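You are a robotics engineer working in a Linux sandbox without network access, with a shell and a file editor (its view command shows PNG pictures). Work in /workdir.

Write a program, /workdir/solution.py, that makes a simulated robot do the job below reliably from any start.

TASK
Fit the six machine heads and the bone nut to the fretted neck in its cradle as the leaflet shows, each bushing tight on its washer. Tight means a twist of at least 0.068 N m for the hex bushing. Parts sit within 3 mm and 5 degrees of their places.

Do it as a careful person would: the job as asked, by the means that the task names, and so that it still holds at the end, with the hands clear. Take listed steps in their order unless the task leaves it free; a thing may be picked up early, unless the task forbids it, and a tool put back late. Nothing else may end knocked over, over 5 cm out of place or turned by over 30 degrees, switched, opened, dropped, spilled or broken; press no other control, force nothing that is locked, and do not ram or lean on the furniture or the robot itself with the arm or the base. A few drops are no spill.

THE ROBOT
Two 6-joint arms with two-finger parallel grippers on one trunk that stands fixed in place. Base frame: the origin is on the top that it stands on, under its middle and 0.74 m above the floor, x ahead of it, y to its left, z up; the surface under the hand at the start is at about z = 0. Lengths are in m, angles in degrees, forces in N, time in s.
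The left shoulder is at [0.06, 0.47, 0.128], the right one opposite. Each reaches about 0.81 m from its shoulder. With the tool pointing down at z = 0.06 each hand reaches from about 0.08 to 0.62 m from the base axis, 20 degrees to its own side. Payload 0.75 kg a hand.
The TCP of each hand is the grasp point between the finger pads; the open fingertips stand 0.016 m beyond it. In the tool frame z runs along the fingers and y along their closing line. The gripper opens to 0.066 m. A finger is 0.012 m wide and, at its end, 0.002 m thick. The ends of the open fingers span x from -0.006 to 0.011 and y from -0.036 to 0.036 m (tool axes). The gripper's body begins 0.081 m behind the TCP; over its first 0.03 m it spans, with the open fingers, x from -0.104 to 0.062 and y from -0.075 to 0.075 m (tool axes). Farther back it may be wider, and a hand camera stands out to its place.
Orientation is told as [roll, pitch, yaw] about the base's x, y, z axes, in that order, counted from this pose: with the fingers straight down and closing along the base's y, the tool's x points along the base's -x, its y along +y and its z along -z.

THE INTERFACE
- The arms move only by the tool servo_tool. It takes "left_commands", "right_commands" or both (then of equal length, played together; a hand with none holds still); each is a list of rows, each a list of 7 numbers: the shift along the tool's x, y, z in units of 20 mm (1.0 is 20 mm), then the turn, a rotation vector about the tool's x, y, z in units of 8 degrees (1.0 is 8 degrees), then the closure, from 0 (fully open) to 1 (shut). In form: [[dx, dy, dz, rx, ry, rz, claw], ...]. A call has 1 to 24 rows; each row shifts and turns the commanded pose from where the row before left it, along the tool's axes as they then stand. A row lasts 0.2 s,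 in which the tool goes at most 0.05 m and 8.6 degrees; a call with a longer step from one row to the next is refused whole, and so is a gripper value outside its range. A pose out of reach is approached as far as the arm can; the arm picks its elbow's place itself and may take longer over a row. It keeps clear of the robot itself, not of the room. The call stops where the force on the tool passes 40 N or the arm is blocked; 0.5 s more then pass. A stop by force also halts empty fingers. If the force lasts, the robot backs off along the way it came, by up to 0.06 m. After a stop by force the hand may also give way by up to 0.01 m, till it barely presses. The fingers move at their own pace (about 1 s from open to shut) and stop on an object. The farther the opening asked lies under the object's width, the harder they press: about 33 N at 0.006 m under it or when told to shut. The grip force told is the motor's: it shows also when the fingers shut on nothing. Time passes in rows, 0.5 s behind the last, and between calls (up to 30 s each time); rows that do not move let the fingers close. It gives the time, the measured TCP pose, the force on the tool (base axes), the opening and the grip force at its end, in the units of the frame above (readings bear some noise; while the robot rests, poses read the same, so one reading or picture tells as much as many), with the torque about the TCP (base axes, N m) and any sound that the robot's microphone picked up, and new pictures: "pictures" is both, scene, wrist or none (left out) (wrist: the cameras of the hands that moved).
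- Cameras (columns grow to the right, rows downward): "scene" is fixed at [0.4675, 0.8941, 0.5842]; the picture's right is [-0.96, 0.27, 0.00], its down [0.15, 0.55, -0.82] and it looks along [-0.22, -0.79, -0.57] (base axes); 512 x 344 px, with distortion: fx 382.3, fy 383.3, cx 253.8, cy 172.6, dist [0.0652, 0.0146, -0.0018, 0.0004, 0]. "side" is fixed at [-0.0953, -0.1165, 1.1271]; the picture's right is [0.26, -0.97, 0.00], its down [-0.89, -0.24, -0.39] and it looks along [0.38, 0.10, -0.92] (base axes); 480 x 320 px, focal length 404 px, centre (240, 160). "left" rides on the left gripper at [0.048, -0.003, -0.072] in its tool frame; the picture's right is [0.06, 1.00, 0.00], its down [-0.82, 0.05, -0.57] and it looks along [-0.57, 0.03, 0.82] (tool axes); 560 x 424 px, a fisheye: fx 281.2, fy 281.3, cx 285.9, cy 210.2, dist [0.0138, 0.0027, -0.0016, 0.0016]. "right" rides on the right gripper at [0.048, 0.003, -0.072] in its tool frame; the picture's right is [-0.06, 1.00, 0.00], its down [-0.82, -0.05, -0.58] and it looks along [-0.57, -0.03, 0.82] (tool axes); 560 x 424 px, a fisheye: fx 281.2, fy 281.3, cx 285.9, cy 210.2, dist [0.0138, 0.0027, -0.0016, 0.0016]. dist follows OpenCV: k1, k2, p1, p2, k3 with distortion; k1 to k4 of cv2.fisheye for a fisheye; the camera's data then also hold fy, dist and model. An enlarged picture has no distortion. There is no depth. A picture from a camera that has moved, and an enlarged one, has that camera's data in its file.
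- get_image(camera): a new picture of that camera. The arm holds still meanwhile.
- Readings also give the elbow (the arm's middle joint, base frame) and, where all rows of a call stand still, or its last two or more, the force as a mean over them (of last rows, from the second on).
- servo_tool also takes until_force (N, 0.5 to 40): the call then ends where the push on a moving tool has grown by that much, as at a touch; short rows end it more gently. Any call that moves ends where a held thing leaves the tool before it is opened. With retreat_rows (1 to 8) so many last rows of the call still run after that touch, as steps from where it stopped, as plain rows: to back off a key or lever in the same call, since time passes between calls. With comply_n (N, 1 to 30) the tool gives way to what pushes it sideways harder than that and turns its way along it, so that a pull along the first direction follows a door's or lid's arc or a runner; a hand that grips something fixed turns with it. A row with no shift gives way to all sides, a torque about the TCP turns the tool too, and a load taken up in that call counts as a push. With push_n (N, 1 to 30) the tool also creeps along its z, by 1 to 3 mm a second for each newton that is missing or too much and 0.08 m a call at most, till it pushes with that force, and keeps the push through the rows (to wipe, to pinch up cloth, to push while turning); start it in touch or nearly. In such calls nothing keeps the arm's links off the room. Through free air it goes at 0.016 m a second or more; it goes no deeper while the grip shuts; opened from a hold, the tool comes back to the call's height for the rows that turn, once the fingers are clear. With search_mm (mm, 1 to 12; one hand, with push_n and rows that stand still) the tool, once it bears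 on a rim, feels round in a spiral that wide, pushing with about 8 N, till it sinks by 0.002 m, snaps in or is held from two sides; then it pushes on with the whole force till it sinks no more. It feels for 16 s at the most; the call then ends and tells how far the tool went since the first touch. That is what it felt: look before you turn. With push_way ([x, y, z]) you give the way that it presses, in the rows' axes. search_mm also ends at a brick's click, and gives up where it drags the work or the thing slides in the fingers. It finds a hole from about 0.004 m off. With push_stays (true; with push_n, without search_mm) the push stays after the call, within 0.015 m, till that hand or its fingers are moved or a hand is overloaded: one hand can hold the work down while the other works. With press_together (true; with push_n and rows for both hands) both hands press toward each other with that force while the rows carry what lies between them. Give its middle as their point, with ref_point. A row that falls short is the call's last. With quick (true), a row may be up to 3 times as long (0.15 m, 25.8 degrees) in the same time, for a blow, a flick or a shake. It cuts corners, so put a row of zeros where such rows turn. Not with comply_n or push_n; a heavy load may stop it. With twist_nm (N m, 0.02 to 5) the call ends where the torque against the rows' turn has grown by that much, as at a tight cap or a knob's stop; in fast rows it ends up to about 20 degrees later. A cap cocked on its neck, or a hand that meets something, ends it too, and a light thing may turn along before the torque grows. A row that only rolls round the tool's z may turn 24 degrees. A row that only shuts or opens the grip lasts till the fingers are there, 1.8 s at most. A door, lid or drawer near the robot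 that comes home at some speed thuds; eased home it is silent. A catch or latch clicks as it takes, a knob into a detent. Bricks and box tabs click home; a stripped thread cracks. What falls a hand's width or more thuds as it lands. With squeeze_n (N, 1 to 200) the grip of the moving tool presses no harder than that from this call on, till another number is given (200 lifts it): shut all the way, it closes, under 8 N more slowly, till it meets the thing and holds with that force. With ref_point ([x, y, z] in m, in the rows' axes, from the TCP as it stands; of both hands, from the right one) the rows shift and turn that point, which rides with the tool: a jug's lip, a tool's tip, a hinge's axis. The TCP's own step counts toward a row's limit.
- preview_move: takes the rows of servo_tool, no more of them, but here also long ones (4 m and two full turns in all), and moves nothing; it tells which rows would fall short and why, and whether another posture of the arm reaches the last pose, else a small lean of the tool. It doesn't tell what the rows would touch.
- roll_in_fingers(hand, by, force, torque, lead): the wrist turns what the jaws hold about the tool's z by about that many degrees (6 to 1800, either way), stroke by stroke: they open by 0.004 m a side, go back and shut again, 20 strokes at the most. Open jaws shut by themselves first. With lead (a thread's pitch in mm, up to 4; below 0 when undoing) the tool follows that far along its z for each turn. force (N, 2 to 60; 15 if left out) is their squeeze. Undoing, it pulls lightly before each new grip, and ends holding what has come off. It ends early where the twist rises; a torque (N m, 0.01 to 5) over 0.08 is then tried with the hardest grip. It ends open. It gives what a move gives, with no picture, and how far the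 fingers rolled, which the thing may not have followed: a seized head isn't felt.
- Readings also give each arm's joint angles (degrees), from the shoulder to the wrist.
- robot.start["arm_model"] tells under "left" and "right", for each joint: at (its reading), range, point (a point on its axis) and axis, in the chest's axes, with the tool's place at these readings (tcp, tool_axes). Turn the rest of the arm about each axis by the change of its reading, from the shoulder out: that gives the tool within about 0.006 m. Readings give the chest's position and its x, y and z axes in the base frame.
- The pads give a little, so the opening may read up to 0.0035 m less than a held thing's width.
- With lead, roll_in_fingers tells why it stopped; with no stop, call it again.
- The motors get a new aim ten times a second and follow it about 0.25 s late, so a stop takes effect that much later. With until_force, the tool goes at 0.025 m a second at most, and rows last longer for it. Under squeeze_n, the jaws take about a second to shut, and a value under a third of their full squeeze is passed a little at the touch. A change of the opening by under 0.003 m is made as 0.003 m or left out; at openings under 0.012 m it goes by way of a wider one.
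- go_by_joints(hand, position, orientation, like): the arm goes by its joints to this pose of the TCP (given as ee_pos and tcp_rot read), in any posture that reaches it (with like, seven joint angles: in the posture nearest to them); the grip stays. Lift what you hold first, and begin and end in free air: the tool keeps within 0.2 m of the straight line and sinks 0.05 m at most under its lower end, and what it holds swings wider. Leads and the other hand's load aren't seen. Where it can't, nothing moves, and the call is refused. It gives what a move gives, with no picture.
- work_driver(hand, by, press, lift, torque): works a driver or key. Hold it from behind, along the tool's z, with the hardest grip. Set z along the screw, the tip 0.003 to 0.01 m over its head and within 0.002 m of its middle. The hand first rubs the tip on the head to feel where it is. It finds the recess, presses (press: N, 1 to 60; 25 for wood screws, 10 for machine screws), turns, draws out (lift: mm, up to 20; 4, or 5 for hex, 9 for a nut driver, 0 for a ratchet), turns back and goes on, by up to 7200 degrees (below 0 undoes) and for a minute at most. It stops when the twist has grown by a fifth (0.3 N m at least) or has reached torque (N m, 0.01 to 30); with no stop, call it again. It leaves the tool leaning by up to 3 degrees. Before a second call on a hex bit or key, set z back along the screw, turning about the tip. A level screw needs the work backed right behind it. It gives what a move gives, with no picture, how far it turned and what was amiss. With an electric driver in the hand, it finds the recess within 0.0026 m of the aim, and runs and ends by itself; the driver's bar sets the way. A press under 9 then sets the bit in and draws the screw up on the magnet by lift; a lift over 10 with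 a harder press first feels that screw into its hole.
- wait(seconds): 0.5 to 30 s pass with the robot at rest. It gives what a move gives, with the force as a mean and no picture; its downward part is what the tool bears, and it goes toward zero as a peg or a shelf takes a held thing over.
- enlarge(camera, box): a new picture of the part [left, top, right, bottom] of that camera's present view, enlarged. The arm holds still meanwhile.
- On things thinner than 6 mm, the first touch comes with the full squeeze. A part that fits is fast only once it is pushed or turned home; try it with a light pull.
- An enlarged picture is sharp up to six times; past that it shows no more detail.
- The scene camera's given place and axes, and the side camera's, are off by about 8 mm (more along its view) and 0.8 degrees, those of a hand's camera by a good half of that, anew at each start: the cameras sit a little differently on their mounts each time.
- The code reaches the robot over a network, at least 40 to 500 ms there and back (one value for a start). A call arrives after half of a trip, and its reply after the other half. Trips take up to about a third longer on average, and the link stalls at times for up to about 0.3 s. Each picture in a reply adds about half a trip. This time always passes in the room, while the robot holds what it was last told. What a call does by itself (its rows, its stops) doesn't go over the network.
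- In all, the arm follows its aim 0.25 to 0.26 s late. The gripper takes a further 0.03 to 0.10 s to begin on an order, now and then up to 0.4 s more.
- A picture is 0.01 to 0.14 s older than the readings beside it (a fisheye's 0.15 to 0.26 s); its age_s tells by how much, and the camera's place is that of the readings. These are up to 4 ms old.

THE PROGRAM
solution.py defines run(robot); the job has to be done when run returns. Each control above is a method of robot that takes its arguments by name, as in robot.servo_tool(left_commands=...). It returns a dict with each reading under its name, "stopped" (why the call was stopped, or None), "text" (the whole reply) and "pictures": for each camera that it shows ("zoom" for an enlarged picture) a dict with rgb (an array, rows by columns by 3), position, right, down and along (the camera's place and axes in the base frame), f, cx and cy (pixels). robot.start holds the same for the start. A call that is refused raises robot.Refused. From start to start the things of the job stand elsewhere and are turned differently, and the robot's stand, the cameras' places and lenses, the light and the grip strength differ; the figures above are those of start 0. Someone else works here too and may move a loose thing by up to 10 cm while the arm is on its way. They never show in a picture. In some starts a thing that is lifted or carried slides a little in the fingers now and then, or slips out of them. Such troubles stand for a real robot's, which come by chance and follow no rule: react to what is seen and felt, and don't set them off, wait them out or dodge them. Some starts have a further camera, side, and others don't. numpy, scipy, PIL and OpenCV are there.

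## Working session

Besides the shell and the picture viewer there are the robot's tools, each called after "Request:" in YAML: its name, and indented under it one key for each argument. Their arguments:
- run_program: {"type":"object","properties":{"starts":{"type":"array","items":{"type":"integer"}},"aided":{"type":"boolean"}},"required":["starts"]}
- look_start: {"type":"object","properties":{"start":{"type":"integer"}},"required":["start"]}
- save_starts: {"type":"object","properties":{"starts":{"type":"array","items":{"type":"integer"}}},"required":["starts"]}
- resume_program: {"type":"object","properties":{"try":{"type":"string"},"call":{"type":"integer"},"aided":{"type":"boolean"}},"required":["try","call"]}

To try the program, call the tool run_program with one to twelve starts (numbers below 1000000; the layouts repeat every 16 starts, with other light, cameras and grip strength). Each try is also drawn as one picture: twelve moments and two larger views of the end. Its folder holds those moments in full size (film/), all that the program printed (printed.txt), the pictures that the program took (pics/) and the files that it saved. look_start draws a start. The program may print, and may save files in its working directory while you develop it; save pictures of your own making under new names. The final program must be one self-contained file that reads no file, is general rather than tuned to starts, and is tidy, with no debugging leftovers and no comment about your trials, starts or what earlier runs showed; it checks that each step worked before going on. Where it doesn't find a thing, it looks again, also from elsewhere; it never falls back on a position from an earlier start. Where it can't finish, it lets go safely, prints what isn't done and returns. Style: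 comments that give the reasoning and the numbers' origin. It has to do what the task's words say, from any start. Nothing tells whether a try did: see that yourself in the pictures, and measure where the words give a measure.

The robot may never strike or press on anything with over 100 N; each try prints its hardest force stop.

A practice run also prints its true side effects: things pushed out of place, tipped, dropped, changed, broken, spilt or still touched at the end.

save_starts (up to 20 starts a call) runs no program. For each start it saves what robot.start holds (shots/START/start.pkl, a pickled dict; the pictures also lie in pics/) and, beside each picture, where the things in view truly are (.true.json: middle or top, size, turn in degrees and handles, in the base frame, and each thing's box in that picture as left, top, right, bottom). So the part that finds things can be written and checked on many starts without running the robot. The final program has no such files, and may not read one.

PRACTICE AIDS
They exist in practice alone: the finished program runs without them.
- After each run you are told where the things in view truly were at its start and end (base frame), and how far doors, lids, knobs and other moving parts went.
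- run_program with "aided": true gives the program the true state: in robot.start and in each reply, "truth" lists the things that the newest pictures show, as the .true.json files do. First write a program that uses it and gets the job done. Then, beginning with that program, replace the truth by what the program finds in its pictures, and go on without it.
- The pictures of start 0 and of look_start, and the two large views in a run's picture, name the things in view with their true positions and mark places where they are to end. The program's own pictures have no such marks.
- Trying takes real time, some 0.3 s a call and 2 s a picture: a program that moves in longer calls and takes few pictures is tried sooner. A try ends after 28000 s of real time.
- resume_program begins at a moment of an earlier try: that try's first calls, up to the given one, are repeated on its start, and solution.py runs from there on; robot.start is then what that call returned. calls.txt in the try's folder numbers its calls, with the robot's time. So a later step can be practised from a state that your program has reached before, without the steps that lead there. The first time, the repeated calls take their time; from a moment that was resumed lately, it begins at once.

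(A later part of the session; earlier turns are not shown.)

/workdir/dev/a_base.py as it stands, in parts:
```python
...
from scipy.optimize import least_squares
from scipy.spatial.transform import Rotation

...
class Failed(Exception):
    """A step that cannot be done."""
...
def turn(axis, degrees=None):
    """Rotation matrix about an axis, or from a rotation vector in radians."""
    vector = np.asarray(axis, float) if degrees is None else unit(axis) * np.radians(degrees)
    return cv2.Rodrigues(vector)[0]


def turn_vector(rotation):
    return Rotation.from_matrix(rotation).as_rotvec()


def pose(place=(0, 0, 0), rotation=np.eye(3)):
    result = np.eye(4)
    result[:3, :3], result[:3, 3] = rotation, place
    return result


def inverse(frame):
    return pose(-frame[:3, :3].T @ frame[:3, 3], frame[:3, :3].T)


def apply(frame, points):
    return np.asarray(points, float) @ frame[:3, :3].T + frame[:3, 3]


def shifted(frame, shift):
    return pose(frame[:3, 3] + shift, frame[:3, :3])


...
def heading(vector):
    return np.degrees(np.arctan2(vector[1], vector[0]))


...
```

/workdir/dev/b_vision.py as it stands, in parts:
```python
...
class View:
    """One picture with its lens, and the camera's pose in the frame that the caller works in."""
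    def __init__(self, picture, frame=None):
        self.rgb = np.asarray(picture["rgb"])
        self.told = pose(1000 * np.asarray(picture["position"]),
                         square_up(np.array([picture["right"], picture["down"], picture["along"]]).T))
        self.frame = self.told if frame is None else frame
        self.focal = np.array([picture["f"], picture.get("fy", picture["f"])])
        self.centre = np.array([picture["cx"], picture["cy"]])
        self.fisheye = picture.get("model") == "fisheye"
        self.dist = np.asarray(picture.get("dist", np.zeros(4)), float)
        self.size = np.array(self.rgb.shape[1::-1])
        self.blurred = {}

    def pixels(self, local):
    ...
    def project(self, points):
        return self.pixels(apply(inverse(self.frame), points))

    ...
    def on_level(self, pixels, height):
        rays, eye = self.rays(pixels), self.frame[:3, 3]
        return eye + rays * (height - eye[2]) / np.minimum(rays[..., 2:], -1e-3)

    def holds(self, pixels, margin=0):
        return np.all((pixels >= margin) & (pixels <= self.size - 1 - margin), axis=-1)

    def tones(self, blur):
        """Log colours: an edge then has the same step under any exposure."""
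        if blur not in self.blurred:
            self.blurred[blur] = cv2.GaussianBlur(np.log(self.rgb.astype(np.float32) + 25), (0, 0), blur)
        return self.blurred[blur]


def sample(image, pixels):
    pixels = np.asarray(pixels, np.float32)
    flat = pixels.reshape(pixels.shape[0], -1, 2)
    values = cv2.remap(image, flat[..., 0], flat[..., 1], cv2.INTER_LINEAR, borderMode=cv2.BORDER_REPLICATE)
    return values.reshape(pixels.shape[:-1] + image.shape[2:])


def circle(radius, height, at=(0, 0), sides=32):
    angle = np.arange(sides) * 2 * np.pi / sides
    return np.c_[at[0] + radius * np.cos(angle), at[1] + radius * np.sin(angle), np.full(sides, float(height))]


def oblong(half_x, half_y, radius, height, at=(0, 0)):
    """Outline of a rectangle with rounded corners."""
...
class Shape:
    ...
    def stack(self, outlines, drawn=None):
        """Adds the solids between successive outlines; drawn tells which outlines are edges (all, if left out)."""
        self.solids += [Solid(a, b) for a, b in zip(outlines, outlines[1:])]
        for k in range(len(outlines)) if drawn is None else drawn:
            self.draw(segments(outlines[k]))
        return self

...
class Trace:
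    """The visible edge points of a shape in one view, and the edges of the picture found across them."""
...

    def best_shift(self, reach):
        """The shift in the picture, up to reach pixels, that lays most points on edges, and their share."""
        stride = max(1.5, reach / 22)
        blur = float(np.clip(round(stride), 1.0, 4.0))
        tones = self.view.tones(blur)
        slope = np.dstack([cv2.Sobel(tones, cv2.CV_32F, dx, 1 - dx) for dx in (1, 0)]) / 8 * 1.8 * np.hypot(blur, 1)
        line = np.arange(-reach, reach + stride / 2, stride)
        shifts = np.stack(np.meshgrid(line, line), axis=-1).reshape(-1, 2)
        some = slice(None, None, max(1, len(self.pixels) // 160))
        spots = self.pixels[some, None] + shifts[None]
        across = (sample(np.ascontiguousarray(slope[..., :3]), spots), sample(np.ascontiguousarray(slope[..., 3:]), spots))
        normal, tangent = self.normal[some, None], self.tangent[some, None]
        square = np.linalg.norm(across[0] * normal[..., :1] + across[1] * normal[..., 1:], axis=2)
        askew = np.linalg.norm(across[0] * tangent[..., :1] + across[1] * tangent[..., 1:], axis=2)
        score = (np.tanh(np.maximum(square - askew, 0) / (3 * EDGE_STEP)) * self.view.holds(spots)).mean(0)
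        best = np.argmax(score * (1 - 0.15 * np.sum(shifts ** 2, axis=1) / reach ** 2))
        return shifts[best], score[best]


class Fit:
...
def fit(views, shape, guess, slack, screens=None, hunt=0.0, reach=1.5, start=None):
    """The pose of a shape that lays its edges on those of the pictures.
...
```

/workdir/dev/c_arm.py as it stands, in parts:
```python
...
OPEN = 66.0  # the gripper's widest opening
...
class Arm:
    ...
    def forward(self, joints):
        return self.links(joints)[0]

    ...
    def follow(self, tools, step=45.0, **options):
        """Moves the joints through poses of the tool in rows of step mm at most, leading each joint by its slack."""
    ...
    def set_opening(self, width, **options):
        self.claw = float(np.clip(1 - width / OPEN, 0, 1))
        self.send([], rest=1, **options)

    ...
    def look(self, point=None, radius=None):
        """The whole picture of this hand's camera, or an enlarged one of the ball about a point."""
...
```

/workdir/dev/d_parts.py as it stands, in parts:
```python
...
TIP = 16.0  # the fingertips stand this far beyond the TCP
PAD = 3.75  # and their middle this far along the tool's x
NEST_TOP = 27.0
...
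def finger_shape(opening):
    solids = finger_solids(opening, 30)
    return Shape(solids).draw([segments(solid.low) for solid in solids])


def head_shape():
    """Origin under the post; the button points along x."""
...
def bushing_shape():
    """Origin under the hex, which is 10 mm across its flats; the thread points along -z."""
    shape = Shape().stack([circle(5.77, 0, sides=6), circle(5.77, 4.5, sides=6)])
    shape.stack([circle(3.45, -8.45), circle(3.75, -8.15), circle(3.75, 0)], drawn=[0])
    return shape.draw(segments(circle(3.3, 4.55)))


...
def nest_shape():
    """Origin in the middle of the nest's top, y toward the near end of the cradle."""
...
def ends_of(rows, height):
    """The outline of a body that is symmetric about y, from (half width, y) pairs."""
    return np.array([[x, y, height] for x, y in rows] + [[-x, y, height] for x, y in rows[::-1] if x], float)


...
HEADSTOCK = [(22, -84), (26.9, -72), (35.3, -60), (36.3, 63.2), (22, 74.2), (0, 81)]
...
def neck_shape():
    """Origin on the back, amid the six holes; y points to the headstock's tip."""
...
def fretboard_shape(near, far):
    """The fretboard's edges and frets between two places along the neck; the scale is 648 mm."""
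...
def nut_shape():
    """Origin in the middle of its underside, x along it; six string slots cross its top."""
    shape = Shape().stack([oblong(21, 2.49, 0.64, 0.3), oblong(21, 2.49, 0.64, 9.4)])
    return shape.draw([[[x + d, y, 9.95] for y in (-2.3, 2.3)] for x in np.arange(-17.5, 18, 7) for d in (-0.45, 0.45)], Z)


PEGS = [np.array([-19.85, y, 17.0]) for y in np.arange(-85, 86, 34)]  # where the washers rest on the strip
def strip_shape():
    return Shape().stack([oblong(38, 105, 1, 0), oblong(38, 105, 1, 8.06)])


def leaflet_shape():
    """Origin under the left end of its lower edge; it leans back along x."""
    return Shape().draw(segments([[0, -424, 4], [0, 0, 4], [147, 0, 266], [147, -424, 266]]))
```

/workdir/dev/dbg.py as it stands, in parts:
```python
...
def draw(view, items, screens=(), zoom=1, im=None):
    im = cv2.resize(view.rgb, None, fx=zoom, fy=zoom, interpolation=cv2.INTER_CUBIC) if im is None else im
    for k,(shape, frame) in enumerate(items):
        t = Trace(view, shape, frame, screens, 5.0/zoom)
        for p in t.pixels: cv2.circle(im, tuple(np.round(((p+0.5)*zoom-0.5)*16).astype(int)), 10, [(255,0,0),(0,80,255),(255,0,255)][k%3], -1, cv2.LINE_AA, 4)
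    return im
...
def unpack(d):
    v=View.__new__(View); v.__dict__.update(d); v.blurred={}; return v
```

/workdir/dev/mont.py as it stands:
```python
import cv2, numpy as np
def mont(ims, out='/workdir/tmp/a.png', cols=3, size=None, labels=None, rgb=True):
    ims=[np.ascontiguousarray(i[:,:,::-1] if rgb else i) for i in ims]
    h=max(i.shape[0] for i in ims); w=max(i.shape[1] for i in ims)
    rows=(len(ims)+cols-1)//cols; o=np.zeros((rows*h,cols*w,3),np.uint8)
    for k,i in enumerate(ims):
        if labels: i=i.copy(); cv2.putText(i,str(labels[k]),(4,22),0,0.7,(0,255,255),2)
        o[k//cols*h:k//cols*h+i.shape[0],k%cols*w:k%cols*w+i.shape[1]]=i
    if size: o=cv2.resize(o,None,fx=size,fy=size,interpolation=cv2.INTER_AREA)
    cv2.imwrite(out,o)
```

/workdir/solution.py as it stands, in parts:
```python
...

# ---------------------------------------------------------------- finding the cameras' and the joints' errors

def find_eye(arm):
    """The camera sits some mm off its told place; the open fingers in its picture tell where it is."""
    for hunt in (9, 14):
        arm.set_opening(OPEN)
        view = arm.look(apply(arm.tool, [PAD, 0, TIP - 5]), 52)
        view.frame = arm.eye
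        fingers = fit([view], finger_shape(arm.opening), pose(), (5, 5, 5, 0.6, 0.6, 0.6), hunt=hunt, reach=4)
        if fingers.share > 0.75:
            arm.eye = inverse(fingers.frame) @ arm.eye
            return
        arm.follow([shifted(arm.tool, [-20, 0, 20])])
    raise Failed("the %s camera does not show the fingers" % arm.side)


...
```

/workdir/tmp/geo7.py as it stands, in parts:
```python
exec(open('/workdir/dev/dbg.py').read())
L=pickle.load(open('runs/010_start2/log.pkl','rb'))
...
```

View /workdir/tmp/a.png

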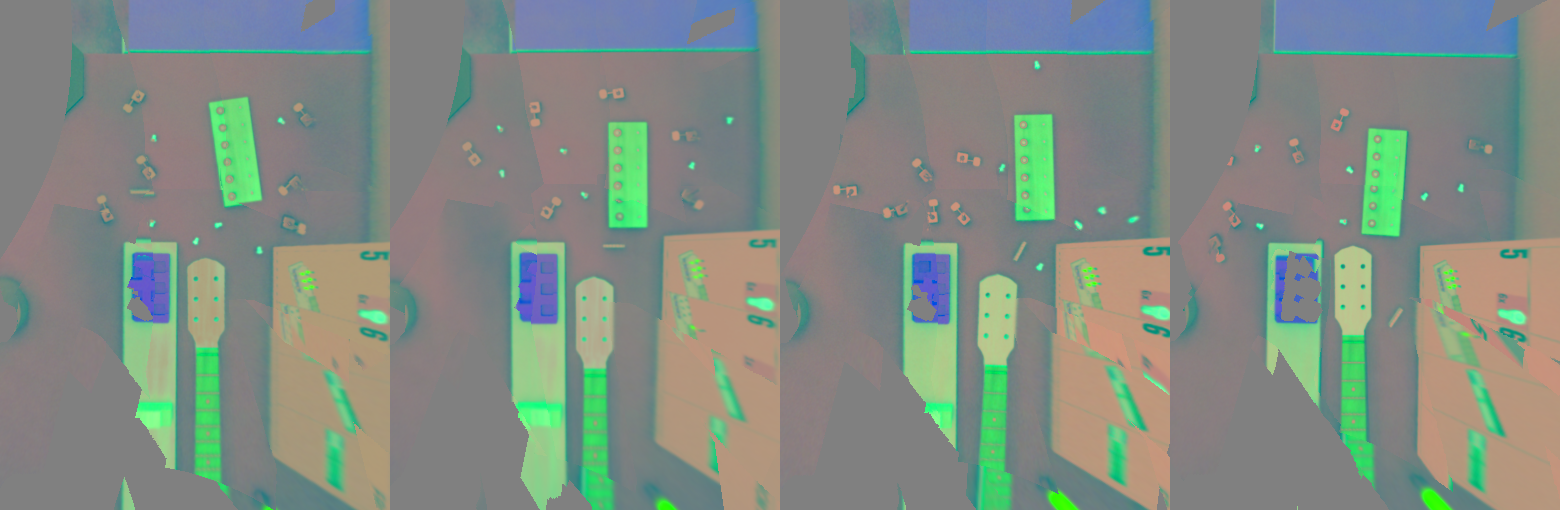

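```bash
cd /workdir && python3 - <<'E'
import re
p='dev/b_vision.py'; s=open(p).read()
s=s.replace('''        return self.blurred[blur]

''','''        return self.blurred[blur]

    def slopes(self, blur):
        """The tones' slopes to the right and downward, scaled to the height of the step that makes them."""
        if blur not in self.sloped:
            self.sloped[blur] = [cv2.Sobel(self.tones(blur), cv2.CV_32F, dx, 1 - dx, scale=1.8 * np.hypot(blur, 1) / 8)
                                 for dx in (1, 0)]
        return self.sloped[blur]

''',1)
s=s.replace("        self.blurred = {}\n","        self.blurred, self.sloped = {}, {}\n")
old=s[s.index("    def best_shift"):s.index("        normal, tangent = self.normal[some")]
new='''    def best_shift(self, reach, steps=22):
        """The shift in the picture, up to reach pixels, that lays most points on edges, and their share."""
        stride = max(1.5, reach / steps)
        line = np.arange(-reach, reach + stride / 2, stride)
        shifts = np.stack(np.meshgrid(line, line), axis=-1).reshape(-1, 2)
        some = slice(None, None, max(1, len(self.pixels) // 160))
        spots = self.pixels[some, None] + shifts[None]
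        across = [sample(slope, spots) for slope in self.view.slopes(float(np.clip(round(stride), 1.0, 4.0)))]
'''
s=s.replace(old,new)
open(p,'w').write(s)
p='dev/dbg.py'; s=open(p).read()
s=s.replace("v.blurred={}; return v","v.blurred={}; v.sloped={}; return v")
open(p,'w').write(s)
E
cat > dev/e_calib.py <<'E'


# ---------------------------------------------------------------- finding the cameras' and the joints' errors

def find_eye(arm):
    """The camera sits some mm off its told place; the open fingers in its picture tell where it is."""
    for hunt in (9, 14):
        arm.set_opening(OPEN)
        view = arm.look(apply(arm.tool, [PAD, 0, TIP - 5]), 52)
        view.frame = arm.eye
        fingers = fit([view], finger_shape(arm.opening), pose(), (5, 5, 5, 0.6, 0.6, 0.6), hunt=hunt, reach=4)
        if fingers.share > 0.75:
            arm.eye = arm.first_eye = inverse(fingers.frame) @ arm.eye
            return
        arm.follow([shifted(arm.tool, [-20, 0, 20])])
    raise Failed("the %s camera does not show the fingers" % arm.side)


def find_offsets(arms, sightings):
    """Sets the joint offsets and camera mounts that make all sightings of the nest agree, and returns the nest's pose.

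    A sighting is an arm, its joints as read and the nest's pose in its camera's frame. The nest is level, 27 mm high.
    """
    tips = pose([0, 0, TIP])

    def unpack(values):
        nest, own = pose([*values[:2], NEST_TOP], turn(Z, values[2])), dict(zip(arms, values[3:].reshape(-1, 12)))
        eyes = {arm: tips @ pose(own[arm][6:9], turn(np.radians(own[arm][9:]))) @ inverse(tips) @ arm.first_eye for arm in arms}
        return nest, {arm: own[arm][:6] for arm in arms}, eyes

    def misses(values):
        nest, offsets, eyes = unpack(values)
        seen = [arm.forward(joints + offsets[arm]) @ eyes[arm] @ sighted for arm, joints, sighted in sightings]
        apart = [np.r_[(frame[:3, 3] - nest[:3, 3]) / 0.5, turn_vector(frame[:3, :3] @ nest[:3, :3].T) / np.radians(0.2)]
                 for frame in seen]
        # The offsets come to about 3 degrees; the fingers gave the camera's place to 0.3 mm and 0.3 degrees.
        return np.concatenate(apart + [values[3:] / np.tile(np.repeat([3, 0.3], 6), len(arms))])

    arm, joints, sighted = sightings[0]
    first = arm.forward(joints) @ arm.first_eye @ sighted
    values = least_squares(misses, np.r_[first[:2, 3], heading(first[:3, 0]), np.zeros(12 * len(arms))]).x
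    nest, offsets, eyes = unpack(least_squares(misses, values, loss="soft_l1", f_scale=2).x)
    for arm in arms:
        arm.offsets, arm.eye = offsets[arm], eyes[arm]
    return nest
E
cat > dev/f_find.py <<'E'


# ---------------------------------------------------------------- finding things on the table

CELL = 2.0
CORNER = np.array([-120.0, -680.0])
GRID = np.stack(np.meshgrid(np.arange(CORNER[0], 880, CELL), np.arange(CORNER[1], 720, CELL)), axis=-1)

# Hues are brightness, warmth and greenness in log colours, counted from the bare table; these are as the cameras show them.
HUE_MIX = np.array([[1 / 3, 1, -0.5], [1 / 3, 0, 1], [1 / 3, -1, -0.5]], np.float32)
BARE, MAPLE, ROSEWOOD, WALNUT = (0, 0, 0), (0.33, 0.3, 0.04), (-0.55, 0.44, -0.1), (-0.3, 0.53, -0.03)
GREEN, PAPER = (-0.25, -0.19, 0.26), (0.35, 0.1, 0)

# The large things as seen from above: outlines and their hues, painted in this order.
PAINTS = {
    "nest": [(oblong(62, 100, 0, 0), BARE), (oblong(52, 93, 0, 0, (0, -7)), MAPLE), (oblong(39, 66, 0, 0), GREEN)],
    "neck": [(oblong(48, 125, 0, 0, (0, -30)), BARE), (ends_of(HEADSTOCK, 0), MAPLE), (oblong(21, 33, 0, 0, (0, -122)), ROSEWOOD)],
    "strip": [(oblong(50, 117, 0, 0), BARE), (oblong(38, 105, 0, 0), WALNUT)] + [(circle(7, 0, peg), PAPER) for peg in PEGS],
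    "leaflet": [(oblong(35, 60, 0, 0, (-5, -25)), BARE), (oblong(15, 42, 0, 0, (15, -43)), PAPER)],
}


def on_table(places, height):
    return np.concatenate([places, np.full(places.shape[:-1] + (1,), float(height))], axis=-1)


def hues(view):
    """A whole picture's hues, and where it shows something other than the black robot."""
    tones = view.tones(0.7) @ HUE_MIX
    pixels = view.project(on_table(GRID[280:600:4, 90:400:4], 0).reshape(-1, 3))  # x 60 to 680, y -120 to 520
    seen = sample(tones, pixels[view.holds(pixels)][None])[0]
    seen = seen[seen[:, 0] > np.percentile(seen[:, 0], 90) - 0.9]
    apart = (seen[:, None] - seen[None, ::20]) * [0.4, 1, 1]
    alike = np.linalg.norm(apart, axis=2) < 0.1
    tones = tones - np.median(seen[alike[:, np.argmax(alike.sum(0))]], axis=0)  # the commonest tone is the table's
    black = (tones[..., 0] < -0.45) & (tones[..., 1] < 0.25) & (tones[..., 2] < 0.08)
    black = cv2.morphologyEx(black.astype(np.uint8), cv2.MORPH_OPEN, np.ones((7, 7)))
    return tones, cv2.dilate(black, np.ones((9, 9))) == 0


class Overview:
    """The table from above in cells of 4 mm, each from the nearest picture that shows it."""

    def __init__(self, views):
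        self.points = on_table(GRID[::2, ::2], 10)
        self.hues = np.zeros(self.points.shape, np.float32)
        nearest = np.full(self.points.shape[:2], 600.0)
        for view in views:
            tones, clear = hues(view)
            pixels, distance = view.project(self.points), np.linalg.norm(self.points - view.frame[:3, 3], axis=2)
            better = view.holds(pixels, 3) & (sample(clear.astype(np.float32), pixels) > 0.99) & (distance < nearest)
            self.hues[better], nearest[better] = sample(tones, pixels)[better], distance[better]

    def match(self, paint, yaws):
        """The correlation of a painted pattern where it fits best, and its pose there."""
        half = int(np.linalg.norm(paint[0][0], axis=1).max() / (2 * CELL)) + 1
        power, best = np.sum(self.hues ** 2, axis=2), (-1.0, None)
        for yaw in yaws:
            pattern = np.zeros((2 * half + 1, 2 * half + 1, 4), np.float32)
            for outline, hue in paint:
                corners = ((outline @ turn(Z, yaw).T)[:, :2] / (2 * CELL) + half) * 16
                cv2.fillPoly(pattern, [corners.astype(np.int32)], (*hue, 1), shift=4)
            alike = sum(cv2.filter2D(self.hues[..., k], -1, pattern[..., k]) for k in range(3))
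            own = np.sum(pattern[..., :3] ** 2)
            score = alike / np.sqrt(own * np.maximum(cv2.filter2D(power, -1, pattern[..., 3]), 0.3 * own))
            cell = np.unravel_index(np.argmax(score), score.shape)
            if score[cell] > best[0]:
                best = score[cell], pose(self.points[cell] * [1, 1, 0], turn(Z, yaw))
        return best


def spots(view):
    """The small white and brass spots of a whole picture: their colours and pixels, the largest first."""
    tones, clear = hues(view)
    ground = cv2.medianBlur(np.clip(128 + 100 * tones, 0, 255).astype(np.uint8), 41)
    tones = tones - (ground.astype(np.float32) - 128) / 100
    found = []
    for colour, marked, least in (("white", (tones[..., 0] > 0.11) & (tones[..., 1] < 0.3), 60), ("brass", tones[..., 1] > 0.3, 35)):
        marked = cv2.morphologyEx((marked & clear).astype(np.uint8), cv2.MORPH_OPEN, np.ones((3, 3)))
        _, _, stats, middles = cv2.connectedComponentsWithStats(marked)
        for count, pixel in zip(stats[1:, cv2.CC_STAT_AREA], middles[1:]):
            area = count * (np.linalg.norm(view.on_level(pixel, 6) - view.frame[:3, 3]) / view.focal[0]) ** 2
            if least < area < 900:
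                found.append((area, colour, pixel))
    return [spot[1:] for spot in sorted(found, key=lambda spot: -spot[0])]


class Kind:
    """A kind of small part. Its mark is the point that shows as a spot of its colour."""

    def __init__(self, name, count, shape, colour, mark, balance):
        self.name, self.count, self.shape, self.colour, self.mark = name, count, shape, colour, np.array(mark, float)
        self.radius = np.linalg.norm(shape.corners() - self.mark, axis=1).max()
        hull = ConvexHull(np.vstack([shape.corners()] + [ring for s in shape.solids for ring in (s.low, s.high)]))
        self.hull = hull.points[hull.vertices]
        # It can rest on each face of its hull that lies under its centre of mass; faces as far from that are alike.
        rests = {}
        for *normal, offset in hull.equations:
            height = -(np.dot(normal, balance) + offset)
            level = Rotation.align_vectors([-Z], [normal])[0].as_matrix()
            foot = circle(0.7, 0.001 - height, sides=8) @ level + balance
            if (foot @ hull.equations[:, :3].T + hull.equations[:, 3]).max() < 0:
                rests.setdefault(round(height, 1), pose([0, 0, -offset], level))
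        self.rests = [rests[height] for height in sorted(rests)]


HEAD = Kind("machine head", 6, head_shape(), "white", (30, -4, 7), (1.5, -0.3, 8))
BUSHING = Kind("bushing", 6, bushing_shape(), "brass", (0, 0, -1), (0, 0, -0.4))
NUT = Kind("nut", 1, nut_shape(), "white", (0, 0, 7), (0, 0, 4.9))
RESTING = (4, 4, 2, 1.5, 1.5, 8)  # how far the guess of a resting part's pose may be off


def identify(view, kind, point, screens):
    """The best fit of a part that rests on the table with its mark on the line of sight to a point."""
    pixel, tries = view.project(point), []
    for rest in kind.rests:
        for yaw in np.arange(0, 360, 8):
            frame = pose(rotation=turn(Z, yaw)) @ rest
            mark = apply(frame, kind.mark)
            frame = shifted(frame, view.on_level(pixel, mark[2]) - mark)
            trace = Trace(view, kind.shape, frame, screens)
            if len(trace.points) > 15:
                shift, score = trace.best_shift(3.5 * trace.scale, 5)
                tries.append((score, shifted(frame, view.on_level(pixel + shift, mark[2]) - view.on_level(pixel, mark[2]))))
    fits = [fit([view], kind.shape, frame, RESTING, [screens], reach=2) for _, frame in sorted(tries, key=lambda t: -t[0])[:4]]
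    return max(fits, key=lambda found: found.share, default=Fit(pose()))
E
sed -i 's/^from scipy.spatial.transform import Rotation/from scipy.spatial import ConvexHull\nfrom scipy.spatial.transform import Rotation/' dev/a_base.py
cat > tmp/a.py <<'E'
exec(open('/workdir/dev/dbg.py').read())
for k in (HEAD,BUSHING,NUT): print(k.name,[(r[2,:3],round(r[2,3],1)) for r in k.rests])
CAL=pickle.load(open('tmp/cal3.pkl','rb'))
ims=[]
for s in (2,3,5,6):
    L=pickle.load(open(f'runs/007_start{s}/log.pkl','rb'))[0]
    V=[View(L[i]['pic'],CAL[s,'left'][1][i]) for i in range(2,7)]
    t0=time.time(); O=Overview(V); items=[]
    for name,yaws,shape,z in (('nest',range(-20,21,4),nest_shape(),27),('neck',range(0,360,4),neck_shape()+fretboard_shape(-102,-300),0),('strip',range(0,360,4),strip_shape(),0),('leaflet',range(-12,13,4),leaflet_shape(),0)):
        sc,T=O.match(PAINTS[name],yaws); T=shifted(T,[0,0,z])
        f=fit(V,shape,T,(8,8,1,.3,.3,4),reach=8); items.append((shape,f.frame))
        print(s,name,'%.2f'%sc,T[:3,3],'%.0f'%heading(T[:3,0]),'| %.2f'%f.share,f.frame[:3,3],'%.1f'%heading(f.frame[:3,0]),'%.1fs'%(time.time()-t0))
    for v in (V[2],V[4],V[1]):
        im=draw(v,items)
        for c,p in spots(v): cv2.circle(im,tuple(p.astype(int).tolist()),9,(255,0,0) if c=='white' else (0,255,0),1)
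        ims.append(im)
mont(ims,cols=3)
E
python3 tmp/a.py
```

```text
machine head [(array([0., 0., 1.]), np.float64(-0.0)), (array([-0., -1.,  0.]), np.float64(10.0)), (array([ 0.06,  0.97, -0.25]), np.float64(12.6)), (array([ 0.96,  0.  , -0.27]), np.float64(13.2))]
bushing [(array([-0.86, -0.49,  0.15]), np.float64(4.9)), (array([-0.,  0., -1.]), np.float64(4.6)), (array([0., 0., 1.]), np.float64(8.4))]
nut [(array([0., 1., 0.]), np.float64(2.5)), (array([0., 0., 1.]), np.float64(-0.3)), (array([-0.,  0., -1.]), np.float64(10.0)), (array([1., 0., 0.]), np.float64(21.0))]
2 nest 0.67 [300.  40.  27.] 0 | 0.79 [299.79  46.49  26.73] -0.4 0.6s
2 neck 0.84 [412.  12.   0.] 0 | 0.89 [410.22  21.8   -0.22] 0.4 2.0s
2 strip 0.91 [472. 312.   0.] 8 | 0.83 [470.52 316.02  -1.61] 8.0 3.5s
2 leaflet 0.81 [780. 656.   0.] 8 | 0.34 [771.73 663.97  -0.18] 4.8 3.7s
3 nest 0.69 [296.  40.  27.] 0 | 0.77 [295.47  46.41  27.68] 0.2 0.5s
3 neck 0.87 [408. -28.   0.] 0 | 0.83 [407.2  -16.93  -0.35] -0.0 1.8s
3 strip 0.91 [472. 268.   0.] 0 | 0.82 [475.12 269.28   0.99] 0.2 3.4s
3 leaflet 0.78 [540. -72.   0.] 0 | 0.40 [545.18 -64.24  -0.67] -1.7 3.6s
5 nest 0.71 [300.  40.  27.] 0 | 0.81 [300.03  44.26  27.29] -0.1 0.5s
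5 neck 0.87 [432. -24.   0.] 0 | 0.94 [432.17 -11.65  -0.1 ] -2.5 1.9s
5 strip 0.91 [508. 284.   0.] 0 | 0.81 [507.97 284.26  -0.27] 1.5 3.4s
5 leaflet 0.81 [548. -60.   0.] 0 | 0.55 [551.55 -62.75   0.29] -0.3 3.7s
6 nest 0.67 [252.  40.  27.] 0 | 0.79 [247.46  43.91  25.59] -1.0 0.4s
6 neck 0.87 [364.  36.   0.] 0 | 0.90 [365.1   45.84  -1.23] 0.1 1.7s
6 strip 0.92 [428. 256.   0.] -4 | 0.93 [427.57 254.96  -1.11] -3.7 3.2s
6 leaflet 0.86 [740. 624.   0.] 0 | 0.41 [734.11 632.08   0.78] -1.9 3.5s
```

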